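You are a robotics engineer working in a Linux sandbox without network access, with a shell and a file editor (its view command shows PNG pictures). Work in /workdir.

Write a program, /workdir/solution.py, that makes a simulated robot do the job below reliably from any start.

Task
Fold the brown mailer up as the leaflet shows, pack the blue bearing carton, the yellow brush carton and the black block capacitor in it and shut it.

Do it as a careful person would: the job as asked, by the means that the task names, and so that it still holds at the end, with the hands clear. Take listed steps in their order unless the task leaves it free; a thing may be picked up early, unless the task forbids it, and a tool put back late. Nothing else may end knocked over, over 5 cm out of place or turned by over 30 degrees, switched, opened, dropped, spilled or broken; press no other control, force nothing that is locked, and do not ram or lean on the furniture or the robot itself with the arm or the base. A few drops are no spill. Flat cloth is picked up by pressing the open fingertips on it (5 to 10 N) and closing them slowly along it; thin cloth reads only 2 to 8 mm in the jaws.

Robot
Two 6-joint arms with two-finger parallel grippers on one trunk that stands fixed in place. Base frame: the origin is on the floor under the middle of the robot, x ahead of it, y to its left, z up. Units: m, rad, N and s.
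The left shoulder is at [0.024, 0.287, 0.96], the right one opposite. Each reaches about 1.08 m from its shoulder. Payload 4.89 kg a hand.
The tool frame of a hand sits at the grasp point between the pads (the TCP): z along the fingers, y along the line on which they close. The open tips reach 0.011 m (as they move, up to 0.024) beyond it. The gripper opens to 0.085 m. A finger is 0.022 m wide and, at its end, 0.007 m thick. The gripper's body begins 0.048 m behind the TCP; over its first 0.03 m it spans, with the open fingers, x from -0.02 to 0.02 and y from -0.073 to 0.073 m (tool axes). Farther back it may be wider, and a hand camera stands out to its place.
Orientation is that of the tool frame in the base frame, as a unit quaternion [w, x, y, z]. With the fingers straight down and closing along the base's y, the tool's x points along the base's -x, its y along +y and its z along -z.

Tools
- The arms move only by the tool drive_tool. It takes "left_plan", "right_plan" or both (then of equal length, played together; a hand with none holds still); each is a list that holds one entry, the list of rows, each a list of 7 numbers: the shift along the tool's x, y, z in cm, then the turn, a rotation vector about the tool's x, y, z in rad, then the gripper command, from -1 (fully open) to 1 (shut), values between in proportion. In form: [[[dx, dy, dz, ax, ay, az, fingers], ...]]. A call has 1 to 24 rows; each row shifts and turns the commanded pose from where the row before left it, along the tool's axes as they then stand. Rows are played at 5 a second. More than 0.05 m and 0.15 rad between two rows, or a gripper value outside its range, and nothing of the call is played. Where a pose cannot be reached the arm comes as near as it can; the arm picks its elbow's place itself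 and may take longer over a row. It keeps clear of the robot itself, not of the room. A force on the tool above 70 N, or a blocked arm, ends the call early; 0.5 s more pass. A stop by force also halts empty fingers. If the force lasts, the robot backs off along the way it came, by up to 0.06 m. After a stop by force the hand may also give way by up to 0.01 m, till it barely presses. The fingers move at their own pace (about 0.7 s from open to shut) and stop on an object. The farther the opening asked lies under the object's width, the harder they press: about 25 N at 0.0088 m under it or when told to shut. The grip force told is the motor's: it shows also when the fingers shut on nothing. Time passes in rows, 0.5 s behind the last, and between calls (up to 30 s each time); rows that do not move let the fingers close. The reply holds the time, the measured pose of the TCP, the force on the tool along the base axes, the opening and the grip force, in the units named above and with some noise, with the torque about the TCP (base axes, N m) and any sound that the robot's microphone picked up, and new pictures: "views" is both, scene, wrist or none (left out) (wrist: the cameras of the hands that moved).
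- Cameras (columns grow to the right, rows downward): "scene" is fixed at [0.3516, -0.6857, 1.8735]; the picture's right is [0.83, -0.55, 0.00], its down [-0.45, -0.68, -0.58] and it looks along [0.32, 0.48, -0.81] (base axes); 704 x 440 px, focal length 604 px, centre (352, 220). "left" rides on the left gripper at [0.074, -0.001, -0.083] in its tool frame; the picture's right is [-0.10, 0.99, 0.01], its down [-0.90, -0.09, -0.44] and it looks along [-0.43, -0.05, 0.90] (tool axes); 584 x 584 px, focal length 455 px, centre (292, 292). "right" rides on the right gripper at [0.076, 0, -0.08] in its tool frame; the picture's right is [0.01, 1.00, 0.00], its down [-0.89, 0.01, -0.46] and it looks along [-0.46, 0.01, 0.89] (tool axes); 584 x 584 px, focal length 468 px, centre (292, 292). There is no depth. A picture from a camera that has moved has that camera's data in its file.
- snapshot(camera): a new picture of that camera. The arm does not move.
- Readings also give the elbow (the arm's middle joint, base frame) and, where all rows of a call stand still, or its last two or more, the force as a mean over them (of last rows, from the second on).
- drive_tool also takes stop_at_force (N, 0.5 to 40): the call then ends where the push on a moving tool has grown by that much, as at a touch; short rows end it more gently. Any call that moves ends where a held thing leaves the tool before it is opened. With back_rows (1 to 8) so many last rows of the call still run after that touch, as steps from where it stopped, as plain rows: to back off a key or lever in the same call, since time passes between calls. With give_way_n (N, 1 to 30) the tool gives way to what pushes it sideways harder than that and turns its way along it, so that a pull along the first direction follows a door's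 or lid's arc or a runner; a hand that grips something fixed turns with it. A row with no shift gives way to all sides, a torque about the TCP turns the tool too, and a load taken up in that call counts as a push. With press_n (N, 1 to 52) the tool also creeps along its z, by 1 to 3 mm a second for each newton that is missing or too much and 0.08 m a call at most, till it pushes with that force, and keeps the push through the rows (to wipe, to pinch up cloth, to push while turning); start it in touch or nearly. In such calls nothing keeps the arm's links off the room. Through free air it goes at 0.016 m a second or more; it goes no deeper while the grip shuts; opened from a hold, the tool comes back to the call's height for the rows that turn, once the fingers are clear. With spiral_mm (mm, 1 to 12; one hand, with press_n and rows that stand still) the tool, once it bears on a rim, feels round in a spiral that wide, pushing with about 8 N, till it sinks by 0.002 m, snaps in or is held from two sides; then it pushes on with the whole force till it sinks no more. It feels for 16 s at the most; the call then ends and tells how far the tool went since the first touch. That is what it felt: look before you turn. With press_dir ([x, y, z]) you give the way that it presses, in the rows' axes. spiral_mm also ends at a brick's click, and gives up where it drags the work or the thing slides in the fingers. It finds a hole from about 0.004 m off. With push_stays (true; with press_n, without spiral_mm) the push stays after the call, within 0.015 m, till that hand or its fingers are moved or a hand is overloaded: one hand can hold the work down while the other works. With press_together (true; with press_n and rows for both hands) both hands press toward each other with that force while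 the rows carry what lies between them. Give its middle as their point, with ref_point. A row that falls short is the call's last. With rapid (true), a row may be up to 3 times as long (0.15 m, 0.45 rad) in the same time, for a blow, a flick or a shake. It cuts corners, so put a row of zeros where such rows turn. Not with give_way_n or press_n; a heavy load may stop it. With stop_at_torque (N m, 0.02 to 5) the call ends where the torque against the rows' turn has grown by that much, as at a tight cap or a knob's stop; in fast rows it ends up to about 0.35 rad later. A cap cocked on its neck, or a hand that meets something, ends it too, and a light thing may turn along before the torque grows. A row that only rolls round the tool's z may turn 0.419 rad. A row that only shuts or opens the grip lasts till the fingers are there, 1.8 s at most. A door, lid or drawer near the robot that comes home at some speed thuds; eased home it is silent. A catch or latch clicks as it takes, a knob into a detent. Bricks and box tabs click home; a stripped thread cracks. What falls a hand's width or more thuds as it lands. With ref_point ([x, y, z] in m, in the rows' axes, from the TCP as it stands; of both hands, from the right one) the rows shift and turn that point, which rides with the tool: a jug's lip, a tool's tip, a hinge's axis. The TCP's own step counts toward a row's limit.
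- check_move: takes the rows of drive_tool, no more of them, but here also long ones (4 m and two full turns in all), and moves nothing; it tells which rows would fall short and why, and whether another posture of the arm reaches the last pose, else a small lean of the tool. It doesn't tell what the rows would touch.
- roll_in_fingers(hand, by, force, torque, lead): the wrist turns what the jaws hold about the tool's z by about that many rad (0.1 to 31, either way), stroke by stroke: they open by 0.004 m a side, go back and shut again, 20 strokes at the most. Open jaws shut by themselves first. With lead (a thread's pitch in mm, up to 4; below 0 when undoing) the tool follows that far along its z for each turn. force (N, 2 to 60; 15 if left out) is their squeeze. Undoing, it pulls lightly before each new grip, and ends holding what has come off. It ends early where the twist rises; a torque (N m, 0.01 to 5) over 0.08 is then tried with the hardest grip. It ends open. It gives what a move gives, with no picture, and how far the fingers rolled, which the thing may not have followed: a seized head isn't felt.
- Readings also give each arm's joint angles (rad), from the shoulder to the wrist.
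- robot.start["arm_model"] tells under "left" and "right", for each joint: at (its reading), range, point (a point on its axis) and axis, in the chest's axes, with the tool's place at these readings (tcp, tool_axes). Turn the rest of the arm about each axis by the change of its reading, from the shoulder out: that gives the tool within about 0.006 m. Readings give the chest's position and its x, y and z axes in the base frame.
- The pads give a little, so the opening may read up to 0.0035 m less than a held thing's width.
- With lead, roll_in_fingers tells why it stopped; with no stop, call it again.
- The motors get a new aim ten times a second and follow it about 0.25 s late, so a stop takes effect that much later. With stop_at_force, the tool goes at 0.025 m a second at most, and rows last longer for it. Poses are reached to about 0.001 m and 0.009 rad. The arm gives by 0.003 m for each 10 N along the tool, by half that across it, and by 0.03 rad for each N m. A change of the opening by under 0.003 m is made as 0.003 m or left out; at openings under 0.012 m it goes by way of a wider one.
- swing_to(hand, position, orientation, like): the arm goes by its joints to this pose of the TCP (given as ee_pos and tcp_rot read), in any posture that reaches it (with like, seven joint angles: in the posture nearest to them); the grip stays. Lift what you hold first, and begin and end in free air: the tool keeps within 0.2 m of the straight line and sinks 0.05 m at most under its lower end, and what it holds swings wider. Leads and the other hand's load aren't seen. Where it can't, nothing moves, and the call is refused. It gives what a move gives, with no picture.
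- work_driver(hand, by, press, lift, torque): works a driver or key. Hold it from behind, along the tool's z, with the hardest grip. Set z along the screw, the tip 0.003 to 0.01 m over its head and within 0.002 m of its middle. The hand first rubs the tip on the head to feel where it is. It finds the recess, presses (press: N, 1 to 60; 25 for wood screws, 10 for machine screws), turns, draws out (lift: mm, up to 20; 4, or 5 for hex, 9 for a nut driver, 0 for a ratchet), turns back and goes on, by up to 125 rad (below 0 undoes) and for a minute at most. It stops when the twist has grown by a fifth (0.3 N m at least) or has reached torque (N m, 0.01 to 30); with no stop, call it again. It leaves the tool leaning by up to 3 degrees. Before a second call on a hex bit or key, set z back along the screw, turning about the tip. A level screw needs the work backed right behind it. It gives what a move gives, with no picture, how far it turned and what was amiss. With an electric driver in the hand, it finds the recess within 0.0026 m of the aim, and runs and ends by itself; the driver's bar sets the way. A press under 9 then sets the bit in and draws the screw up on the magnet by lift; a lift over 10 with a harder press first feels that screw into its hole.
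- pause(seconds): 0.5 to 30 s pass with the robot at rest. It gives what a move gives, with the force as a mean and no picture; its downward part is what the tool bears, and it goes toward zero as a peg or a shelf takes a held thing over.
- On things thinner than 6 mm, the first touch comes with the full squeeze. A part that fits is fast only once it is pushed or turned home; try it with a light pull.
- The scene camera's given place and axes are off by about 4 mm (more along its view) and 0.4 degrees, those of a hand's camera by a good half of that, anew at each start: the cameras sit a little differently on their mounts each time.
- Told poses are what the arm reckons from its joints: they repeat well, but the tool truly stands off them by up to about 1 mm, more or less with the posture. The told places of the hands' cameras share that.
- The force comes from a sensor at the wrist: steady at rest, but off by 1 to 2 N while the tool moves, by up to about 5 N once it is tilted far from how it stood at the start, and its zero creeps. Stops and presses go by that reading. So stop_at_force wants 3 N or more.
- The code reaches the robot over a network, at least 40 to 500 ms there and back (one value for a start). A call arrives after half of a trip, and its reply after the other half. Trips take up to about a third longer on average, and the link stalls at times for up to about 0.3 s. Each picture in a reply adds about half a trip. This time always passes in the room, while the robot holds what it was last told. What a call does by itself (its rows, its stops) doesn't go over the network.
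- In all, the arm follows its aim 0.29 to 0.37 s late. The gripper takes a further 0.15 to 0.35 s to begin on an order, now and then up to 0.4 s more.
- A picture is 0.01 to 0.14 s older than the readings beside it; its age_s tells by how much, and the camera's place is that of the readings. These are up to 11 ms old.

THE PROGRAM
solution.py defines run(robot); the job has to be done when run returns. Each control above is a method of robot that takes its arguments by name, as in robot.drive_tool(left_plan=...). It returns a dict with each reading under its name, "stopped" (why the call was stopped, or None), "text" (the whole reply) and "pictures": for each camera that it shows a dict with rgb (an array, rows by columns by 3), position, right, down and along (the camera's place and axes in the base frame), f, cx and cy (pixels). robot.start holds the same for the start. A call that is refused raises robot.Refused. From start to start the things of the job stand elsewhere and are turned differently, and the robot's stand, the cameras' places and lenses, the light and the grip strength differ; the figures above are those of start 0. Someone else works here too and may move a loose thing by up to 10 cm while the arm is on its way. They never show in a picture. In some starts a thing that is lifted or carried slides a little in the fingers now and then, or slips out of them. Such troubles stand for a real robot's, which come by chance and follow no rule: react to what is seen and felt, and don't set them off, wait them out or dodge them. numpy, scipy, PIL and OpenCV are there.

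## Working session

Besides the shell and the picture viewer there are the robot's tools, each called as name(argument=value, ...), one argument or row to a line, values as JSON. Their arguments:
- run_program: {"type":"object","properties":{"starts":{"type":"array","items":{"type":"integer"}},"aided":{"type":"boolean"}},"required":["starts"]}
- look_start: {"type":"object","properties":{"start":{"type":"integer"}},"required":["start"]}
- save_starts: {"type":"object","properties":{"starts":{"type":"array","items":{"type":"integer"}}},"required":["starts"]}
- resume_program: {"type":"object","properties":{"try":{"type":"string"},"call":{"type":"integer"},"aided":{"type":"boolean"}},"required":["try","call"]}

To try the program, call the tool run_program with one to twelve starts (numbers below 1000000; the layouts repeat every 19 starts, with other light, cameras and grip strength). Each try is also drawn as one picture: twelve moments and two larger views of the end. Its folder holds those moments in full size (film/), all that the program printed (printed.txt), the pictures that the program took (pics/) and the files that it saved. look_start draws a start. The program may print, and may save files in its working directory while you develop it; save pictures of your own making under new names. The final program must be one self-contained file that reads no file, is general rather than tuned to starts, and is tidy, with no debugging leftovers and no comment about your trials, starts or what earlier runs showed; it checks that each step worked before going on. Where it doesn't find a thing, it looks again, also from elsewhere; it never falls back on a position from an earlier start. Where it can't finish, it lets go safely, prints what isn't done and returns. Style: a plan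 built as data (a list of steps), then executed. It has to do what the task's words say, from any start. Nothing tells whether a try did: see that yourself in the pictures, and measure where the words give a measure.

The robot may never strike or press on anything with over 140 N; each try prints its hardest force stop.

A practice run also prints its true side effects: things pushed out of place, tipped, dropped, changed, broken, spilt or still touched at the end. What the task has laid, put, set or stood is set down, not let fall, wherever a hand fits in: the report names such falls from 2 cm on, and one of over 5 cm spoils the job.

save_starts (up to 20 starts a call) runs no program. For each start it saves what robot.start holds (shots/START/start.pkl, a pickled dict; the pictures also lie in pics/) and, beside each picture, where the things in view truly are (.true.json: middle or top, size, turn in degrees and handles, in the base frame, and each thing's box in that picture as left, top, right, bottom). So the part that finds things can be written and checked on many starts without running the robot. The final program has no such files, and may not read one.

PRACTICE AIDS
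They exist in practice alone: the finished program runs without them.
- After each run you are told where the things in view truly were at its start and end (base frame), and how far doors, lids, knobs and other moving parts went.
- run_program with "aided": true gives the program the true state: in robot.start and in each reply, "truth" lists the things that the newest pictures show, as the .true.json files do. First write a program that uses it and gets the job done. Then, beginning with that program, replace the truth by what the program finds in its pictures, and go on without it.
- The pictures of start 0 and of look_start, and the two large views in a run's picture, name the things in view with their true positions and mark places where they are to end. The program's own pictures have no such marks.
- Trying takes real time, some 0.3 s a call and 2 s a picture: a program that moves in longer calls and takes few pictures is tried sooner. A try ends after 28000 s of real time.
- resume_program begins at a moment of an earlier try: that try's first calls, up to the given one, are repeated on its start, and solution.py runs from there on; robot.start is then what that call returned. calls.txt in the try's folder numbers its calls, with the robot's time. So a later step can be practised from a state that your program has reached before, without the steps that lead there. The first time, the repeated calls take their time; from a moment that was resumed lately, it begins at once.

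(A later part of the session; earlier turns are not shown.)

```bash
cd /workdir && cat dev/p4.py
```

```text
# ---------------------------------------------------------------- moving

OPEN = 85
FINGER_HALF_WIDTH = 10.4
TIP_THICKNESS = 4.3
FINGERS_DOWN = np.diag([-1., 1., -1., 1.])
ROWS_PER_CALL = 24
UPPER_ARM, FOREARM = 425, 392
WRIST_ASIDE, WRIST_AHEAD, WRIST_TO_GRASP = 134, 100, 242

Pose = namedtuple('Pose', 'frame width')


class Blocked(Trouble):
    """An arm has touched something in the room."""


class Slipped(Exception):
    """What a hand held has left its fingers."""


def finger_reach(width):
    """How far the fingertips stand beyond the grasp point at this opening."""
    return np.sqrt(57.5 ** 2 - (width / 2 - 5.7) ** 2) - 33


def moved(pose, motion):
    return Pose(motion @ pose.frame, pose.width)


class Hand:
    def __init__(self, job, name):
        self.job, self.name = job, name
        self.side = 1 if name == 'left' else -1
        self.arm = job.robot.start['arm_model'][name]
        self.chest = 1000 * np.array(job.robot.start['chest position'])
        self.shoulder = self.chest + 1000 * np.array(self.arm['point'][0])
        self.aim = Pose(self.frame, OPEN)
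        self.holds = None
        self.swung = None    # the front wall's fold and the base's pitch, while it grips that wall

    def reading(self, key):
        return np.asarray(self.job.state[f'{self.name}_{key}'], float)

    @property
    def frame(self):
        frame = shift(*1000 * self.reading('ee_pos'))
        frame[:3, :3] = Rotation.from_quat(np.roll(self.reading('tcp_rot'), -1)).as_matrix()
        return frame

    @property
    def width(self):
        return 1000 * float(self.reading('width'))

    @property
    def joints(self):
        return np.degrees(self.reading('joint angles'))

    @property
    def backhanded(self):
        """Whether the shoulder is turned round, so that the arm reaches the table only at full stretch."""
        return abs(self.joints[0]) > 90

    @property
    def grips_something(self):
        return self.width > self.aim.width + 1.2

    @property
    def other(self):
        return self.job.right if self is self.job.left else self.job.left

    def attitude(self, forward, inward, spin):
        """Fingers down, leaning forward and inward; spin takes the camera round to the outer side."""
        return turn(-self.side * inward, -forward, 0) @ turn(0, 0, -self.side * spin) @ FINGERS_DOWN

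    def at(self, place, lean, width=0, point=(0, 0, 0), frame=None):
        """The pose that brings a point, given from the middle of the fingertips, to (u, out, z)."""
        u, out, z = place
        x, y, along = point
        return Pose((self.job.mailer.frame if frame is None else frame) @ shift(u, self.side * out, z)
                    @ self.attitude(*lean) @ shift(-x, self.side * y, -along - finger_reach(width)), width)

    def above(self, height, spot, lean, width):
        """The pose that has the fingertips' lowest corner at this height over the table."""
        up = self.attitude(*lean)[2]
        corner = FINGER_HALF_WIDTH * abs(up[0]) + (width / 2 + TIP_THICKNESS) * abs(up[1])
        return self.at((*spot, height + corner), lean, width)

    def by(self, u, out, z, width=None):
        """The present aim, shifted along the mailer's axes."""
        step = self.job.mailer.frame[:3, :3] @ (u, self.side * out, z)
        return Pose(shift(*step) @ self.aim.frame, self.aim.width if width is None else width)

    def outward(self, place):
        """The level direction from the shoulder to a place."""
        away = (place - self.shoulder)[:2]
        return away / norm(away)

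    def posed(self, joints):
        """The tool's frame at these joint angles."""
        frame = shift(*self.chest)
        for point, axis, change in zip(self.arm['point'], self.arm['axis'], joints - np.degrees(self.arm['at'])):
            frame = frame @ turn_about(1000 * np.array(point), change * np.array(axis))
        tool = shift(*1000 * np.array(self.arm['tcp']))
        tool[:3, :3] = np.transpose(self.arm['tool_axes'])
        return frame @ tool

    def overreach(self, frame):
        """How much too far out a tool frame lies for the arm; below 0 if it is too near."""
        wrist = apply(frame, (0, 0, -WRIST_TO_GRASP)) - self.shoulder
        aside = np.degrees(np.arcsin(min(1, WRIST_ASIDE / norm(wrist[:2]))))
        heading = bearing(wrist) + aside * np.sign(self.shoulder[1]) * (-1 if self.backhanded else 1)
        lean = bearing((-frame[2, 2], frame[:2, 2] @ (cos(heading), sin(heading))))
        out, up = norm(wrist[:2]) * cos(aside) - WRIST_AHEAD * cos(lean), wrist[2] - WRIST_AHEAD * sin(lean)
        farthest = np.sqrt(max(0, (UPPER_ARM + FOREARM - 3) ** 2 - up ** 2))
        nearest = UPPER_ARM + np.sqrt(max(0, FOREARM ** 2 - (up + 27) ** 2)) if self.backhanded else 0
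        return out - np.clip(out, nearest, farthest)

    def leant_into_reach(self, pose, near_work):
        """The pose, leant about the fingertips until the arm reaches it; close over the work it may not lean."""
        tips = apply(pose.frame, (0, 0, finger_reach(pose.width)))
        limit = np.clip((tips[2] - self.job.mailer.frame[2, 3] - 115) / 2, 0, 40) if near_work else 40
        lean, frame = 0, pose.frame
        for _ in range(8 if self.overreach(frame) else 0):
            lean = np.clip(lean + np.degrees(self.overreach(frame) / WRIST_TO_GRASP), -limit, limit)
            frame = turn_about(tips, (0, -lean, 0)) @ pose.frame
        return Pose(frame, pose.width)

    def way_into_reach(self, pose):
        """The level shift that brings a pose within the arm's reach."""
        return shift(*-self.overreach(pose.frame) * self.outward(apply(pose.frame, (0, 0, -WRIST_TO_GRASP))), 0)

    def finger_corners(self):
        """Boxes around the fingers and the palm, which hide part of the hand's own picture."""
        inner, tip = self.width / 2 - 2, finger_reach(self.width) + 2
        boxes = [[(x, side * y, z) for x in (-14, 14) for y, z in
                  ((inner, tip), (inner + 18, tip), (inner, -50), (inner + 45, -50), (inner + 45, -30))]
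                 for side in (-1, 1)]
        palm = [(x, y, -45) for x in (-20, 22) for y in (-70, 70)]
        return [apply(self.frame, box) for box in (*boxes, palm)]

    def waypoints(self, poses, step, twist):
        """The way through these poses, in rows of at most step mm and twist rad."""
        way, last = [], self.aim
        for pose in poses:
            rotation = rotation_between(last.frame, pose.frame)
            opening = pose.width - last.width
            count = 1 + int(max(distance(last.frame, pose.frame) / step, norm(rotation) / twist,
                                abs(opening) / max(step, 3)))
            for part in np.arange(1, count + 1) / count:
                frame = (shift(*part * (pose.frame - last.frame)[:3, 3]) @ last.frame
                         @ turn(*np.degrees(part * rotation)))
                way.append(Pose(frame, last.width + opening * (part if abs(opening) > 7 else 1)))
            last = pose
        return way

    def rows(self, way):
        """The rows of drive_tool for these waypoints; the last one becomes the aim."""
        rows = []
        for pose in way:
            step = (inv(self.aim.frame) @ pose.frame)[:3, 3] / 10
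            rotation = rotation_between(self.aim.frame, pose.frame)
            rows.append([float(x) for x in (*step, *rotation, 1 - 2 * np.clip(pose.width / OPEN, 0, 1))])
            self.aim = pose
        return rows

    def move(self, *poses, **options):
        return self.job.move({self: poses}, **options)

    def swing(self, joints):
        """Go to these joint angles, through free air."""
        frame = self.posed(joints)
        self.job.state = self.job.robot.swing_to(
            hand=self.name, position=(frame[:3, 3] / 1000).tolist(), like=np.radians(joints).tolist(),
            orientation=np.roll(Rotation.from_matrix(frame[:3, :3]).as_quat(), 1).tolist())
        self.aim = Pose(self.frame, self.aim.width)
        if self.job.state['stopped'] or 'leant on' in self.job.state['text']:
            raise Blocked('something stands in the way of an arm')

    def jaws(self, width):
        self.move(Pose(self.aim.frame, width), step=2 * OPEN)


class Job:
    """The robot, its latest readings and what is known about the work."""

    def __init__(self, robot):
        self.robot, self.state = robot, robot.start
        self.cameras = {name: Camera(name) for name in ('scene', 'left', 'right')}
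        self.hands = self.left, self.right = Hand(self, 'left'), Hand(self, 'right')
        self.lead, self.aid = self.right, self.left    # where either hand would do, the lead works and the aid holds
        self.mailer = self.table = None
        self.clicks = 0
        self.packed = []    # v of the things in the tray

    @property
    def holds_mailer(self):
        return any(hand.holds == 'mailer' for hand in self.hands)

    def hand(self, name):
        return getattr(self, name)

    def view(self, hand=None):
        """A new picture from a hand's camera, or else from the scene camera."""
        name = hand.name if hand else 'scene'
        picture = self.robot.snapshot(camera=name)['pictures'][name]
        return View(self.cameras[name], picture, hand.finger_corners() if hand else ())

    def look(self, *hands):
        return [self.view(), *map(self.view, hands)]

    def wait(self, seconds):
        self.state = self.robot.pause(seconds=seconds)

    def reachable_ways(self, paths, step, twist):
        """Ways of equal length for the hands. Out of reach, a hand leans, or else the held mailer comes to it."""
        if self.aid.backhanded:
            paths = {hand: paths.get(hand, [hand.aim]) for hand in self.hands}
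            step, twist = min(step, 12), min(twist, .05)
        ways = {hand: hand.waypoints(poses, step, twist) for hand, poses in paths.items()}
        reachable, slid = {hand: [] for hand in ways}, np.eye(4)
        for row in range(max(map(len, ways.values()))):
            poses = {hand: hand.leant_into_reach(moved(way[:row + 1][-1], slid), self.holds_mailer)
                     for hand, way in ways.items()}
            slide = np.eye(4)
            if self.aid.backhanded and self.holds_mailer:
                slide = self.aid.way_into_reach(poses[self.aid])
            slid = slide @ slid
            for hand, pose in poses.items():
                reachable[hand].append(moved(pose, slide))
        self.mailer = self.mailer and self.mailer._replace(frame=slid @ self.mailer.frame)
        return reachable

    def move(self, paths, step=40, twist=.14, touch=None):
        """Lead the hands through their poses together. With touch (N), tell whether that force ended it."""
        ways = self.reachable_ways(paths, step, twist)
        count = max(map(len, ways.values()))
        options = {'stop_at_force': touch} if touch else {}
        done = 0
        while done < count:
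            plans = {f'{hand.name}_plan': [hand.rows(way[done:done + ROWS_PER_CALL])] for hand, way in ways.items()}
            backing_off = 'leant on' in self.state['text']
            self.state = self.robot.drive_tool(**plans, **options)
            text, stopped = self.state['text'], self.state['stopped']
            self.clicks += text.count('click')
            cut_short = re.search(r'(?:stopped in|out of reach.*?) row (\d+).*', text)
            done += int(cut_short[1]) if cut_short else ROWS_PER_CALL
            due = {hand: ways[hand][:done][-1] if hand in ways else hand.aim for hand in self.hands}
            for hand in self.hands if stopped else ways if cut_short else ():
                hand.aim = Pose(hand.frame, due[hand].width)
            self.check_holds()
            if 'leant on' in text and not backing_off or 'was blocked' in text:
                raise Blocked('something stands in the way of an arm')
            if 'left the tool' in text:
                self.move({hand: [pose] for hand, pose in due.items()}, step=4)    # card only shifted under a finger
            elif stopped and touch:
                return True
            elif stopped or cut_short and max(distance(hand.frame, due[hand].frame) for hand in ways) > 8:
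                raise Trouble(cut_short[0] if cut_short else stopped)
            elif cut_short and done < count:
                return self.move({hand: way[done:] for hand, way in ways.items()}, step, twist, touch)
        return False

    def check_holds(self):
        for hand in self.hands:
            if hand.holds and not hand.grips_something:
                hand.holds = None
                raise Slipped()
```

```bash
cd /workdir && sed -n 1,400p dev/p5.py
```

```text
# ---------------------------------------------------------------- moves that several steps share

WORK_AREA = shift(750, 0, 730)    # the middle of the space in which the blank is searched for
NEAREST = 612                     # closer than this, a hand on the front wall meets the trunk
LOOKOUT = (-15, 145, 195), (12, 8, 60), OPEN
HIGH_LOOKOUT = (-15, 115, 250), (6, 5, 70), OPEN
ROOM_FOR_FLAP = 275               # from the board to the mailer's middle, with the right flap spread out
ROOM_FOR_WING = 155               # the same once the right wall stands
WELL_SEEN = 130                   # points of the outline that must be found


def station(job, back, left, yaw=0):
    """A place for the mailer, measured from the table's front edge and from the board."""
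    frame = job.table @ standing(back, left, 0, yaw)
    frame[0, 3] = max(frame[0, 3], NEAREST)
    return frame


def carry(job, goal):
    """Slide the mailer over the table; both hands go with it."""
    motion = goal @ inv(job.mailer.frame)
    job.mailer = job.mailer._replace(frame=goal)
    job.move({hand: [moved(hand.aim, motion)] for hand in job.hands}, step=10, twist=.05)


def locate(job, *hands, measure=()):
    """Update the mailer's place, and measure the named folds, from the scene camera and these hands'."""
    for elsewhere in ((0, 0, 0), (-15, -15, 35), (15, 35, 0)):
        if any(elsewhere):
            job.move({hand: [hand.by(*elsewhere)] for hand in hands})
        views = job.look(*hands)
        mailer = track(views, job.mailer, measure, job.holds_mailer)
        if agreement(views, mailer) >= WELL_SEEN:
            job.mailer = mailer
            return
    raise Trouble('the mailer cannot be seen')


def inspect(hand, *measure, lookout=LOOKOUT):
    """Draw a free hand back and look at the mailer from there."""
    hand.move(hand.at(*lookout))
    locate(hand.job, hand, measure=measure)


def press_down(job, spots, depth):
    """Press fingertips on flat card, by aiming this much deeper than its face."""
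    job.move({hand: [hand.above(40, *spot), hand.above(7, *spot)] for hand, spot in spots.items()}, step=30)
    pressed = {}
    for hand, spot in spots.items():
        frame, width = hand.above(CARD - depth, *spot)
        pressed[hand] = [Pose(shift(*-.12 * depth * hand.outward(frame[:3, 3]), 0) @ frame, width)]
    job.move(pressed, step=4)


def ease_off(hand, height):
    hand.move(hand.by(0, 0, height, hand.aim.width and min(OPEN, hand.aim.width + 6)), step=4)


def draw_back(hand):
    hand.move(Pose(hand.aim.frame @ shift(0, 0, -90), hand.aim.width), step=10)


def front_wall(job, fold, pitch=0):
    """A frame on the front crease with z up the wall, for the base pitched about its back crease."""
    return (job.mailer.frame @ shift(WALL_CREASE, 0, CORE) @ turn(0, pitch, 0)
            @ shift(-2 * WALL_CREASE, 0, 0) @ turn(0, fold - 90, 0))


def astride_front(hand, fold, height, width, out=66, lean=8):
    return hand.at((0, out, height), (0, lean, 90), width, frame=front_wall(hand.job, fold))


def swing(hand, stops, **options):
    """Take the gripped front wall through these pairs of its own fold and the base's pitch."""
    job = hand.job
    grasp = inv(front_wall(job, *hand.swung)) @ hand.aim.frame
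    hand.swung = stops[-1]
    job.mailer = job.mailer.folded({'front': stops[-1][0]})
    hand.move(*(Pose(front_wall(job, *stop) @ grasp, 0) for stop in stops), **options)


def close_on_front(hand, fold, **options):
    hand.move(Pose(hand.aim.frame @ shift(0, 0, finger_reach(hand.aim.width) - finger_reach(0)), 0), **options)
    hand.swung = fold, 0
    hand.job.mailer = hand.job.mailer.folded({'front': fold})
    hand.holds = 'mailer' if 1.5 < hand.width < 5 else None


def let_go_of_front(hand, *way):
    hand.holds = None
    hand.jaws(30)
    hand.move(*(hand.by(*step) for step in way or ((0, 6, 40), (-10, 30, 70))), step=15)


# ---------------------------------------------------------------- getting the arms to the table

def thread_elbow(hand):
    """With the arm folded, feel the elbow's way round the inner side of the shoulder; tell whether it got by."""
    def folded(lift, swivel=None, bend=157):
        swivel = np.interp(lift, (-6, -4, -2, 0, 4), (-40, -37, -27, -10, 12)) if swivel is None else swivel
        return Pose(hand.posed((swivel, lift, 0, bend, bend + lift, 90, 0)), OPEN)

    hand.move(folded(-22, hand.joints[0], 150), folded(-22, bend=150), folded(-9), step=15)
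    try:
        for lift in np.arange(-9, 3, .15):
            hand.move(folded(lift))
    except Blocked:
        hand.move(folded(-22, bend=150), step=15)
        return False
    hand.move(folded(10), folded(15, 15, 100), step=15)
    return True


def turn_shoulder_round(hand):
    """Raise the forearm behind the shoulder, and bring the elbow forward over the trunk."""
    stops = (hand.joints, (-40, -70, 0, 140, 70, 90, 0), (-40, -70, 0, 70, 70, 90, 0), (-40, -35, 0, 30, 70, 60, 0),
             (-40, -35, 0, 30, 70, -60, 0), (-150, -35, 0, 30, 105, -90, 0), (-150, -85, 0, 50, 145, -90, 30))
    for start, end in zip(stops, stops[1:]):
        for joints in np.linspace(start, end, 6)[1:]:
            hand.swing(joints)


def bring_elbows_forward(job):
    """An arm that is drawn far back has something standing beside it, which its elbow has to get past."""
    for hand in job.hands:
        if hand.joints[1] < -15 and not thread_elbow(hand):
            turn_shoulder_round(hand)
            job.lead, job.aid = hand.other, hand
    return not job.lead.backhanded


# ---------------------------------------------------------------- finding the work

def find_blank(job):
    if job.mailer:
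        job.move({hand: [Pose(shift(40, 50 * hand.side, 30) @ hand.aim.frame, OPEN)] for hand in job.hands})
    views = job.look(*job.hands)
    roughly = search(views, Mailer(WORK_AREA, FLAT), 320, 48, 10)
    job.mailer = refine(views, roughly, height_doubt=30, calibrate=True)
    for view in views:
        learn_tints(view, job.mailer)
    return agreement(views, job.mailer) >= 2 * WELL_SEEN


def feel_table(job):
    left, right = job.hands
    spot = (55, 0), (10, 0, 0), 0
    right.move(right.at((-60, 260, 250), (0, 0, 0), OPEN, frame=shift(*job.mailer.frame[:3, 3])), step=20)
    left.move(left.above(100, *spot), left.above(18, *spot))
    touched = left.move(left.above(-12, *spot), step=1, touch=4)
    error = left.frame[2, 3] - left.above(CARD, *spot).frame[2, 3]
    job.mailer = job.mailer.moved(0, 0, error, 0)
    left.move(left.by(0, 0, 60))
    return touched


def survey(job):
    """See the blank from four places, which also tells how the cameras truly sit; then map the table."""
    left, right = job.hands
    centre = shift(*job.mailer.frame[:3, 3])
    rounds = []
    for u, outs, z, lean in ((30, (130, 170), 180, (5, 0, 80)), (-85, (110, 200), 260, (0, 0, 0))):
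        job.move({hand: [hand.at((u, out, z), lean, OPEN, frame=centre)] for hand, out in zip(job.hands, outs)})
        rounds.append(job.look(left, right))
    views = sum(rounds, [])
    job.mailer = refine(views, track(rounds[-1], job.mailer), calibrate=True)
    for view in rounds[-1]:
        learn_tints(view, job.mailer)
    edge = find_table_edge(rounds[-1][1:], job.mailer)
    board = None if edge is None else find_board_edge(rounds[-1][2], job.mailer, edge)
    if board is None or min(agreement([view], job.mailer) for seen in rounds for view in seen[1:]) < WELL_SEEN / 2:
        return False
    job.table = edge @ shift(0, board, 0)
    return True


# ---------------------------------------------------------------- front and back walls

def slide_to_edge(job):
    """Slide the blank until its front wall sticks out over the table's edge; the left hand stays on it."""
    left, right = job.hands
    spots = {left: ((8, 15), (10, 0, 0), 70), right: ((8, 160), (10, 8, 45), 0)}
    job.move({hand: [hand.above(90, *spot)] for hand, spot in spots.items()}, step=25)
    locate(job, left, right)
    press_down(job, spots, 6)
    carry(job, station(job, 62, ROOM_FOR_FLAP))
    ease_off(right, 20)
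    inspect(right)
    place = inv(job.table) @ job.mailer.frame
    return 25 < apply(place, (0, -66, 0))[0] < 80 and place[1, 3] > ROOM_FOR_FLAP - 20


def grip_front_wall(job):
    left, right = job.hands
    aside = astride_front(right, 25, 90, 80, out=150)
    right.move(Pose(shift(0, 0, 80) @ aside.frame, 80), astride_front(right, 25, 82, 80))
    right.move(astride_front(right, 25, 45, 80), step=8)
    close_on_front(right, 25, step=6)
    return bool(right.holds)


def fold_back_wall(job):
    """With the lid held down, swing the base up and over, which sets the back wall's crease."""
    left, right = job.hands
    ease_off(left, 30)
    left.move(left.at((110, 130, 170), *LOOKOUT[1:]))
    carry(job, station(job, -15, ROOM_FOR_FLAP - 15, -10))
    locate(job, left)
    press_down(job, {left: ((222, 45), (8, 20, 45), 0)}, 9)
    swing(right, [(max(0, 25 - pitch), pitch) for pitch in range(3, 124, 3)])
    job.wait(8)
    swing(right, [(0, pitch) for pitch in range(116, 67, -4)])
    ease_off(left, 20)
    left.move(left.at((200, 100, 130), (8, 15, 30)), left.at((120, 230, 170), (15, 0, 10)),
              left.at((-20, 230, 170), (15, 0, 10)))
    swing(right, [(68 - pitch, pitch) for pitch in range(64, -1, -4)] + [(80, 0)])
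    job.mailer = job.mailer.folded({'back': 62})
    left.move(left.at(*LOOKOUT))
    carry(job, station(job, 75, ROOM_FOR_FLAP))
    inspect(left, 'back')
    return job.mailer.folds['back'] > 50


def fold_front_wall(job):
    swing(job.right, [(fold, 0) for fold in range(84, 117, 4)])
    job.wait(6)
    swing(job.right, [(fold, 0) for fold in range(110, 89, -5)])
    inspect(job.left)
    return job.right.grips_something


def take_front_wall(job, side):
    """This hand grips the upright front wall, and the other one, if it held it, lets go."""
    hand = job.hand(side)
    if not hand.other.holds:
        inspect(hand)
    hand.move(astride_front(hand, 90, 115, 30, out=82), astride_front(hand, 90, 85, 30, out=72))
    hand.move(astride_front(hand, 90, 45, 30), step=10)
    close_on_front(hand, 90)
    idle = hand.other if hand.holds else hand
    if idle is hand or idle.holds:
        let_go_of_front(idle)
    inspect(idle)
    return bool(hand.holds)


def shift_tray(job, side, left):
    """This hand, which holds the tray, slides it to this distance from the board."""
    goal = station(job, 80, left)
    carry(job, goal)
    inspect(job.hand(side).other)
    return distance(job.mailer.frame, goal) < 12


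# ---------------------------------------------------------------- ears and side walls

def fold_back_ear(job, side):
    hand, ear = job.hand(side), f'{side} back ear'
    slope = job.mailer.folds['back']

    def at(ahead, out, spin, up_wall, lift=0):
        u, z = up_wall * cos(slope) - ahead * sin(slope), up_wall * sin(slope) + ahead * cos(slope)
        return hand.at((WALL_CREASE + u, EAR_CREASE + out, z + lift), (slope - 48, 10, spin), 0, (0, 0, -8))

    sweep = [(0, 62, 30, 31), (-9, 49, 30, 34), (-7, 44, 30, 33), (3, 40, 22, 30), (13, 32, 10, 28),
             (21, 21, 0, 21), (31, 14, 0, 15), (35, 7, 0, 11), (34, -2, 0, 9), (30, -8, 0, 9)]
    way = [at(*stop) for stop in sweep]
    hand.jaws(0)
    hand.move(at(20, 62, 30, 31, 55), way[0], step=25)
    hand.move(*way[1:3], step=4)
    hand.move(*way[3:], step=6)
    job.wait(2)
    hand.move(*way[-2:5:-1], at(33, 30, 0, 25), at(45, 34, 0, 25, 55), step=10)
    job.mailer = job.mailer.folded({ear: 75})
    inspect(hand, ear)
    return job.mailer.folds[ear] > 55


def fold_front_ear(job, side):
    hand, ear = job.hand(side), f'{side} front ear'

    def at(fold, lift=0):
        along = np.interp(fold, (0, 60, 110, 140), (34, 28, 25, 27))
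        behind = CORE + FINGER_HALF_WIDTH * abs(cos(fold)) + 13 * abs(sin(fold))
        u, out = along * sin(fold) - behind * cos(fold), along * cos(fold) + behind * sin(fold)
        return hand.at((u - WALL_CREASE, EAR_CREASE + out, 42 + lift), (0, 10, 0), 0, (0, 0, -8))

    hand.jaws(0)
    hand.move(at(-12, 55), at(-12), step=20)
    hand.move(*map(at, range(0, 141, 10)))
    job.wait(2)
    hand.move(*map(at, range(125, 60, -15)), at(60, 60))
    job.mailer = job.mailer.folded({ear: 75})
    inspect(hand, ear)
    return job.mailer.folds[ear] > 55


def lift_side_flap(job, side):
    """Tip the tray to get a finger under the side flap, and bend the flap up until it stays off the table."""
    hand, flap = job.hand(side), f'{side} outer'

    def at(u, out, z):
        return hand.at((u, out, z), (40, 0, 90), 0, (0, -TIP_THICKNESS, 0))

    def under(fold):
        return at(-22, SIDE_CREASE + 125 * cos(fold) + 11.8 * sin(fold), CORE + 125 * sin(fold) - 18 * cos(fold))

    def on_front_wall(lift):
        return hand.at((-WALL_CREASE, 72, CORE + HEIGHT + lift), (0, 8, 50))

    hand.jaws(0)
    hand.move(hand.at((-50, 200, 110), (25, 0, 70)), at(-70, 222, 40))
    swing(hand.other, [(90, pitch) for pitch in range(5, 26, 5)], step=6)
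    hand.move(at(-55, 222, 15), at(-22, 222, 15), step=8)
    swing(hand.other, [(90, pitch) for pitch in (20, 15, 10, 5, -.5)], step=6)
    hand.move(*map(under, range(15, 96, 5)))
    job.wait(3)
    hand.move(*map(under, range(85, 24, -10)))
    job.mailer = job.mailer.folded({flap: 37})
    hand.move(hand.by(-55, 0, 0), at(-80, 215, 110), hand.at((-75, 150, 130), (20, 0, 70)), on_front_wall(30))
    hand.move(on_front_wall(-1), on_front_wall(10), step=5)    # sets the tray level, should it have tilted in the grip
    hand.move(on_front_wall(70))
    inspect(hand, flap)
    return job.mailer.folds[flap] > 30


def roll_side_wall(job, side):
    """Stand the flap up, roll its inner half over the ears and down, and pinch it until its tab clicks in."""
    hand = job.hand(side)
    clicks = job.clicks

    def inner_finger(out, z, width=62, lean=10):
        return hand.at((0, out, z), (0, lean, 0), width, (0, width / 2 + 3.5, -9.5))

    def rolling(angle, radius):
        return inner_finger(SIDE_CREASE + radius * cos(angle) + 10.9 * sin(angle),
                            CORE + HEIGHT + radius * sin(angle) - 10.9 * cos(angle))

    def astride(out, z, width):
        return hand.at((0, out, z), (0, 0, 0), width)

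    hand.move(hand.at((-5, 235, 170), (5, 0, 10), 62), inner_finger(250, 125, lean=5), inner_finger(245, 85))
    hand.move(*(inner_finger(SIDE_CREASE + 147 * cos(fold) + 7, CORE + 147 * sin(fold) - 13)
                for fold in range(35, 91, 5)), step=15)
    hand.move(*map(rolling, range(100, 181, 10), np.linspace(63, 53, 9)))
    hand.move(inner_finger(45, 70), inner_finger(45, 55), inner_finger(50, 45, 54), step=5)
    hand.move(inner_finger(62, 40, 37, 8), astride(85, 20, 31), astride(85, 11, 31), step=4)
    hand.move(*(astride(100 - width / 2, 15.5 - width / 6, width) for width in np.repeat(range(27, 11, -3), 3)),
              step=3)
    hand.move(astride(95, 13, 0))
    thickness = hand.width
    hand.jaws(20)
    hand.move(hand.by(0, 0, 80), step=10)
    hand.move(hand.at((0, 92, 90), (5, 0, 0)))
    hand.move(hand.at((0, 92, 67), (5, 0, 0)), step=3)
    hand.move(hand.by(0, 0, 50))
    job.mailer = job.mailer.folded({f'{side} {part}': 90
                                    for part in ('outer', 'rim', 'inner', 'front ear', 'back ear')})
    inspect(hand, f'{side} outer')
    return job.clicks > clicks and thickness < 11.5 and job.mailer.folds[f'{side} outer'] > 83


def set_tray_free(job, side):
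    hand = job.hand(side)
    let_go_of_front(hand)
    inspect(hand, 'front')
    return job.mailer.folds['front'] > 80


# ---------------------------------------------------------------- packing

GRIP_HEIGHT = 6.5       # of the fingertips over a thing's underside
WRIST_REACH = 905       # from the shoulder; for things beyond it the hand leans outward
WRIST_TO_TIPS = 265
END_TILT = 22           # keeps the knuckles clear of the side wall at the tray's ends
END_SLOT = 52           # |v| of a thing at one of the tray's ends
OVERVIEWS = (((0, 60, 260), (10, 0, 0)), ((190, 50, 260), (5, 0, 85)), ((110, -20, 250), (5, -10, 0)),
             ((110, -90, 280), (0, 0, 50)))


def over_block(hand, block, height, width):
    """The pose with the jaws across a block and the tips this far over its underside."""
    yaw = bearing(block.frame[:2, 0])
    yaw = (yaw + 35) % 90 - 35 if block.length - block.width < 5 else (yaw + 70) % 180 - 70
    away = block.frame[:2, 3] - hand.shoulder[:2]
    beyond = norm(away) - WRIST_REACH + (height + 45) ** 2 / 1600
    lean = np.degrees(np.arcsin(np.clip(beyond / WRIST_TO_TIPS, 0, .7)))
    askew = bearing(away) - yaw
    pose = hand.at((0, 0, height), (lean * cos(askew), -hand.side * lean * sin(askew), 0), block.width,
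                   frame=standing(*block.frame[:3, 3], yaw))
    return pose._replace(width=width)


def hover_over(hand, colour):
    """Find the thing and bring the hand over it; returns it as seen from there, or None if it has gone."""
    job = hand.job
    for place, lean in OVERVIEWS:
        hand.move(hand.at(place, lean, OPEN, frame=job.table))
```

```bash
cd /workdir && sed -n 400,770p dev/p5.py
```

```text
        hand.move(hand.at(place, lean, OPEN, frame=job.table))
        block = find_thing(job.view(hand), colour, job.table)
        if block:
            hand.move(over_block(hand, block, 200, OPEN), over_block(hand, block, 95, OPEN))
            view = job.view(hand)
            block = fit_block(view, block.frame, colour)
            return block if block.clarity > CLEAR / 2 and colour_of(view, block) in (colour, None) else None
    raise Trouble(f'the {colour} thing cannot be found')


def offset_in_jaws(hand, block):
    """How far the middle of the gripped block lies ahead of the fingertips."""
    tips = standing(*apply(hand.frame, (0, 0, finger_reach(hand.width))), bearing(hand.frame[:2, 1]) - 90)
    offset, _, clarity = fit_span(hand.job.view(hand), tips @ shift(0, 0, -GRIP_HEIGHT), block.length, block.width, 30)
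    return offset if clarity > CLEAR / 2 else 0


def pick(hand, block):
    """Grip the block low by the middle of its long sides and lift it; tells whether that worked."""
    def at(height, width):
        return over_block(hand, block, height, width)

    def squeezes(width):
        hand.move(at(GRIP_HEIGHT, width), step=4)
        hand.job.wait(.5)
        return hand.width > width + 3

    loose = block.width + 14
    hand.jaws(loose)
    hand.move(at(28, loose), step=20)
    if not hand.move(at(GRIP_HEIGHT, loose), step=3, touch=5):
        if any(squeezes(block.width - less) for less in (4.5, 8, 11.5)) and abs(offset_in_jaws(hand, block)) < 10:
            hand.holds = 'thing'
            hand.move(at(32, hand.aim.width), step=8)
            return True
        hand.jaws(loose)
    hand.move(at(150, loose), step=20)
    return False


def set_in_tray(hand, block, pitch):
    """Lift the thing over the side wall and set it down where there is room: at an end, else in the middle."""
    job = hand.job
    width, tight, offset = hand.width, hand.aim.width, np.clip(offset_in_jaws(hand, block), -14, 14)
    end = max((1, -1, 0), key=lambda slot: min([40, *(abs(slot * END_SLOT - v) for v in job.packed)]))
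    toward = end or 1

    def level(out, z, opening=tight):
        return hand.at((2 - offset, out, z), (pitch, 0, 0), opening)

    def inside(height, tilt, inset, opening=tight):
        """The thing's lower edge that faces the tray's middle is at this height over the floor."""
        edge = toward * (36 - inset if end else -width / 2)
        frame = job.mailer.frame @ shift(2 - offset, edge, CARD + height) @ turn(end * tilt * END_TILT, 0, 0)
        return Pose(hand.at((0, hand.side * toward * width / 2, GRIP_HEIGHT), (pitch, 0, 0), width,
                            frame=frame).frame, opening)

    hand.move(level(175, 92), level(0, 92), step=20)
    hand.move(inside(50, .6, 4), step=12)
    if not hand.move(inside(15, 1, 0), step=5, touch=5):
        hand.move(inside(-2, 1, 0), step=2, touch=4)
    hand.holds = None
    hand.jaws(width + 7)
    job.wait(.5)
    hand.move(inside(18, 1, 2, width + 7), inside(55, .6, 8, width + 7), level(0, 105, width + 7), step=10)


def lies_in_tray(hand, colour):
    """Look for the thing in the tray, and note where it lies."""
    job = hand.job
    floor = job.mailer.frame @ shift(0, 0, CARD)
    for place in ((25, 0, 130), (25, 30, 160), (25, -30, 160)):
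        hand.move(hand.at(place, (0, 0, 0), OPEN))
        view = job.view(hand)
        for block in find_blocks(view, colour, floor, (-28, 28), (-78, 78)):
            v = apply(inv(floor), block.frame[:3, 3])[1]
            if colour_of(view, block) in (colour, None) and all(abs(v - other) > 20 for other in job.packed):
                job.packed.append(v)
                return True
    return False


def pack(job, colour):
    left, right = job.hands
    left.move(left.at(*LOOKOUT))
    block = hover_over(right, colour)
    if not block or not pick(right, block):
        return False
    pitch = -np.degrees(np.arcsin(right.aim.frame[2, 0]))
    right.move(*(right.at((-15, out, 45), (pitch, 0, 0), right.aim.width) for out in (245, 180)), step=20)
    locate(job, left)
    left.move(left.at((-60, 260, 200), (15, 0, 30), OPEN))
    try:
        set_in_tray(right, block, pitch)
    except Slipped:
        draw_back(right)
    packed = lies_in_tray(right, colour)
    right.move(right.at((-10, 60, 170), (0, 0, 0), OPEN), right.at((-10, 220, 220), (0, 0, 30), OPEN))
    return packed


# ---------------------------------------------------------------- shutting

SHUT = 85    # the least that the cameras read for a lid that is down


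def stand_lid_up(job):
    """Draw the lid forward by its top edge; the back ears then hold it upright in the side walls."""
    hand = job.right
    slope = job.mailer.folds['back']

    def behind_edge(fold, lift=0):
        return hand.at((WALL_CREASE + CORE + 214.5 * cos(fold), 58, CORE + 214.5 * sin(fold) + lift),
                       (10, 8, 90), 56, (0, -28, -17))

    hand.move(hand.at((0, 150, 225), (10, 8, 70), 56), behind_edge(80, 45), behind_edge(slope - 4, 40),
              behind_edge(slope - 4))
    hand.move(*map(behind_edge, np.linspace(slope, 95, 16)))
    hand.move(behind_edge(86), step=5)
    hand.move(behind_edge(86, 45))
    job.mailer = job.mailer.folded({'back': 90})
    inspect(hand, 'back', lookout=HIGH_LOOKOUT)
    return job.mailer.folds['back'] > 85


def fold_wing(job, side):
    hand, wing = job.hand(side), f'{side} wing'

    def at(fold, along, lift=0):
        behind = CORE + FINGER_HALF_WIDTH * abs(cos(fold)) + 11 * abs(sin(fold))
        u, out = behind * cos(fold) - along * sin(fold), behind * sin(fold) + along * cos(fold)
        lean = 25, np.interp(fold, (60, 130), (10, 22)), 0
        return hand.at((39.5 + u, WING_CREASE + out, 113 + lift), lean, 0, (0, 0, -6))

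    hand.jaws(0)
    hand.move(hand.at((35, 160, 225), (15, 10, 45)), at(-12, 55, 50), at(-12, 52), step=25)
    hand.move(*(at(fold, np.interp(fold, (0, 60, 100, 160), (52, 42, 38, 42))) for fold in range(0, 161, 10)))
    job.wait(5)
    hand.move(*(at(fold, 38) for fold in range(150, 69, -15)), at(70, 42, 60), at(70, 42, 115))
    job.mailer = job.mailer.folded({wing: 90})
    inspect(hand, wing, lookout=HIGH_LOOKOUT)
    return job.mailer.folds[wing] > 80


def take_front_beside_wing(job):
    """The right hand takes over the front wall, upright and inside of its folded wing."""
    left, right = job.hands
    if left.holds:
        let_go_of_front(left)
    inspect(left, lookout=HIGH_LOOKOUT)
    right.move(right.at((-70, 115, 230), (0, 0, 80), 30), right.at((-70, 55, 150), (0, 0, 90), 30),
               astride_front(right, 90, 115, 30, 55, 0), astride_front(right, 90, 85, 30, 55, 0))
    right.move(astride_front(right, 90, 45, 30, 55, 0), step=10)
    close_on_front(right, 90)
    if not right.holds:
        let_go_of_front(right, (0, 0, 40), (-40, 0, 60))
    locate(job, left)
    return bool(right.holds)


def hold_side_wall(job):
    """The right hand leaves the front wall, and the left one pins the tray down by its side wall."""
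    left, right = job.hands
    if right.holds:
        let_go_of_front(right, (0, 0, 40), (-40, 0, 60), (-40, 60, 110))
        right.move(right.at((-60, 115, 240), (0, 0, 80), 30), right.at(*HIGH_LOOKOUT))
    left.move(left.at(*HIGH_LOOKOUT))
    locate(job, left, right)

    def on_rim(out, z):
        return left.at((0, out, z), (0, 25, 90), 54, (-FINGER_HALF_WIDTH, 0, 0))

    left.move(left.at((-10, 160, 240), (10, 10, 60), 54), left.at((0, 150, 150), (5, 20, 80), 54),
              on_rim(110, 110), on_rim(92, 84))
    free = left.reading('contact_force')[2]
    left.move(on_rim(93, 63), step=3)
    return left.reading('contact_force')[2] - free > 8


def on_tuck(lid, slant, along, off=0):
    """(u, z) of a point on the tuck flap, for the lid's and the flap's angles from upright."""
    return (np.array([WALL_CREASE - LID_DEPTH * sin(lid), CORE + HEIGHT + LID_DEPTH * cos(lid)])
            + along * np.array([-sin(slant), cos(slant)]) + off * np.array([cos(slant), sin(slant)]))


def bend_tuck(job):
    """Grip the tuck flap and lean it forward, which starts its crease."""
    hand = job.right

    def gripping(lid, slant, along, width=0):
        u, z = on_tuck(lid, slant, along)
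        return hand.at((u, 10, z), (slant, 0, 90), width)

    hand.move(hand.at((40, 10, 240), (0, 0, 90), 40))
    hand.move(hand.at((40, 10, 188), (0, 0, 90), 40))
    hand.jaws(0)
    hand.move(*(gripping(min(5, slant / 4), slant, 36) for slant in range(5, 61, 5)))
    job.wait(2)
    hand.move(*(gripping(2, slant, 36) for slant in (50, 40, 32)))
    hand.jaws(40)
    hand.move(gripping(2, 32, 85, 40), gripping(2, 25, 105, 40))
    job.mailer = job.mailer.folded({'lid': 2, 'tuck': 27})
    inspect(hand, 'tuck', lookout=HIGH_LOOKOUT)
    return job.mailer.folds['tuck'] > 18


def crease_tuck(job):
    """Push the flap down by its edge, so that it stays bent but keeps the spring that holds the lid shut."""
    hand = job.right
    start = job.mailer.folds['back'] - 90 + job.mailer.folds['lid'] + job.mailer.folds['tuck']

    def on_edge(lid, slant, lift=0):
        u, z = on_tuck(lid, slant, TUCK_DEPTH, CORE) + (14, lift) if slant < 90 else on_tuck(lid, slant, 50, CORE)
        return hand.at((u, 10, z), (0, 0, 0), 0, (-FINGER_HALF_WIDTH, 0, 0))

    hand.jaws(0)
    hand.move(on_edge(2, start, 30), on_edge(2, start, 8))
    hand.move(*(on_edge(np.interp(slant, (start, start + 20), (2, 6)), slant) for slant in np.linspace(start, 125, 25)),
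              *(on_edge(4, slant) for slant in range(115, 50, -10)), hand.at((10, 10, 200), (0, 0, 0)))
    job.mailer = job.mailer.folded({'lid': 3, 'tuck': 60})
    inspect(hand, 'tuck', lookout=HIGH_LOOKOUT)
    return job.mailer.folds['tuck'] > 48


def shut_lid(job):
    """Pinch flap and lid into a tent, turn it till the flap is behind the front wall, and press the lid home."""
    hand = job.right

    def between(front, rear):
        (u, z), gap = (front + rear) / 2, rear - front
        return hand.at((u, 10, z), (bearing(gap), 0, 90), norm(gap))

    def on_lid(lid, back):
        return on_tuck(lid, lid, -back, CORE)

    def level(lid, slant, along, spare):
        front = on_tuck(lid, slant, along, CORE)
        return between(front, np.array([on_tuck(lid, 0, 0)[0] + spare, front[1]]))

    def tent(lid, tuck=125, back=34):
        return between(on_tuck(lid, lid + tuck, 40, CORE), on_lid(lid, back))

    def pushing(lid, lean, width):
        return between(on_lid(lid, 34) - width * np.array([cos(lean), sin(lean)]), on_lid(lid, 34))

    hand.move(hand.at((20, 10, 220), (0, 0, 90), 50), level(4, 50, 50, 14))
    hand.move(level(5, 70, 44, 10), level(5, 90, 42, 8), level(7, 110, 42, 5), step=5)
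    hand.move(tent(12, 114, 24), tent(18, 122, 30), tent(25), step=4)
    hand.move(*map(tent, range(28, 47, 3)), step=4)
    hand.move(*map(tent, range(49, 59, 3)), step=4)
    hand.move(pushing(63, 22, 42), pushing(70, 12, 44), pushing(78, 4, 44), pushing(86, -3, 42),
              pushing(94, -5, 40), step=3)
    hand.move(pushing(104, -5, 40), step=3)
    job.wait(10)
    hand.move(hand.by(0, 0, 40, 46), step=2)
    job.mailer = job.mailer.folded({'lid': 90, 'tuck': 90, 'left wing': 90, 'right wing': 90})
    inspect(hand, 'lid', 'tuck')
    return job.mailer.folds['lid'] > 65 and job.mailer.folds['lid'] + job.mailer.folds['tuck'] > 165


def press_lid_home(job):
    """Press the lid down by its front edge if it has sprung back."""
    hand = job.right
    if job.mailer.folds['lid'] < SHUT:
        hand.move(*(hand.at((-15, 10, z), (0, 0, 90)) for z in (160, 105)))
        hand.move(hand.at((-15, 10, HEIGHT - 2), (0, 0, 90)), step=2)
        job.wait(15)
        ease_off(hand, 30)
        inspect(hand, 'lid')
    return job.mailer.folds['lid'] >= SHUT


def clear_hands(job):
    left, right = job.hands
    ease_off(left, 25)
    left.move(left.by(0, 20, 30), left.at(*LOOKOUT))
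    job.wait(5)
    locate(job, left, right, measure=('lid',))
    return job.mailer.folds['lid'] >= SHUT


# ---------------------------------------------------------------- the plan

# An action returns whether what it then saw and felt shows that it worked.
Step = namedtuple('Step', 'text action arguments tries')

PLAN = [
    Step('bring the elbows forward', bring_elbows_forward, (), 1),
    Step('find the flat mailer', find_blank, (), 3),
    Step('feel the height of the table', feel_table, (), 3),
    Step('survey the table', survey, (), 3),
    Step('slide the front wall over the edge', slide_to_edge, (), 4),
    Step('grip the front wall', grip_front_wall, (), 1),
    Step('fold up the back wall', fold_back_wall, (), 1),
    Step('fold up the front wall', fold_front_wall, (), 1),
    Step('fold in the left back ear', fold_back_ear, ('left',), 3),
    Step('fold in the left front ear', fold_front_ear, ('left',), 3),
    Step('pass the mailer to the left hand', take_front_wall, ('left',), 3),
    Step('fold in the right back ear', fold_back_ear, ('right',), 3),
    Step('fold in the right front ear', fold_front_ear, ('right',), 3),
    Step('lift the right side flap', lift_side_flap, ('right',), 3),
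    Step('roll the right side wall in', roll_side_wall, ('right',), 1),
    Step('make room at the left', shift_tray, ('left', ROOM_FOR_WING), 2),
    Step('pass the mailer to the right hand', take_front_wall, ('right',), 3),
    Step('lift the left side flap', lift_side_flap, ('left',), 3),
    Step('roll the left side wall in', roll_side_wall, ('left',), 1),
    Step('make room beside the board', shift_tray, ('right', ROOM_FOR_FLAP), 2),
    Step('let the tray stand by itself', set_tray_free, ('right',), 1),
    Step('pack the yellow brush carton', pack, ('yellow',), 4),
    Step('pack the black block capacitor', pack, ('black',), 4),
    Step('pack the blue bearing carton', pack, ('blue',), 4),
    Step('take the tray in the left hand', take_front_wall, ('left',), 3),
    Step('bring the tray between the hands', shift_tray, ('left', ROOM_FOR_WING + 30), 2),
    Step('stand the lid up', stand_lid_up, (), 3),
    Step('fold in the right wing', fold_wing, ('right',), 3),
    Step('take the tray in the right hand', take_front_beside_wing, (), 3),
    Step('fold in the left wing', fold_wing, ('left',), 3),
    Step('hold the tray by its side wall', hold_side_wall, (), 1),
    Step('bend the tuck flap', bend_tuck, (), 2),
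    Step('crease the tuck flap', crease_tuck, (), 3),
    Step('shut the lid', shut_lid, (), 1),
    Step('press the lid home', press_lid_home, (), 2),
    Step('take the hands away', clear_hands, (), 1),
]


def perform(job, step):
    for _ in range(step.tries):
        try:
            if step.action(job, *step.arguments):
                return
        except Slipped:
            continue
    raise Trouble('its check failed')


def let_go(job):
    """Set down what is carried, open the hands and draw them back from the work."""
    for hand in job.hands:
        try:
            if hand.holds == 'thing':
                hand.move(hand.by(0, 0, -120), step=3, touch=5)
            hand.holds = None
            if hand.aim.width < OPEN:
                hand.jaws(min(OPEN, hand.width + 10))
                draw_back(hand)
        except (Trouble, Slipped, job.robot.Refused) as why:
            print(f'The {hand.name} hand could not draw back: {why}')


def run(robot):
    job = Job(robot)
    for number, step in enumerate(PLAN):
        try:
            perform(job, step)
        except (Trouble, robot.Refused) as why:
            let_go(job)
            print(f'Stopped at "{step.text}": {why}.')
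            print('Not done:', '; '.join(rest.text for rest in PLAN[number:]))
            return
    print('The mailer is folded, packed and shut.')
```

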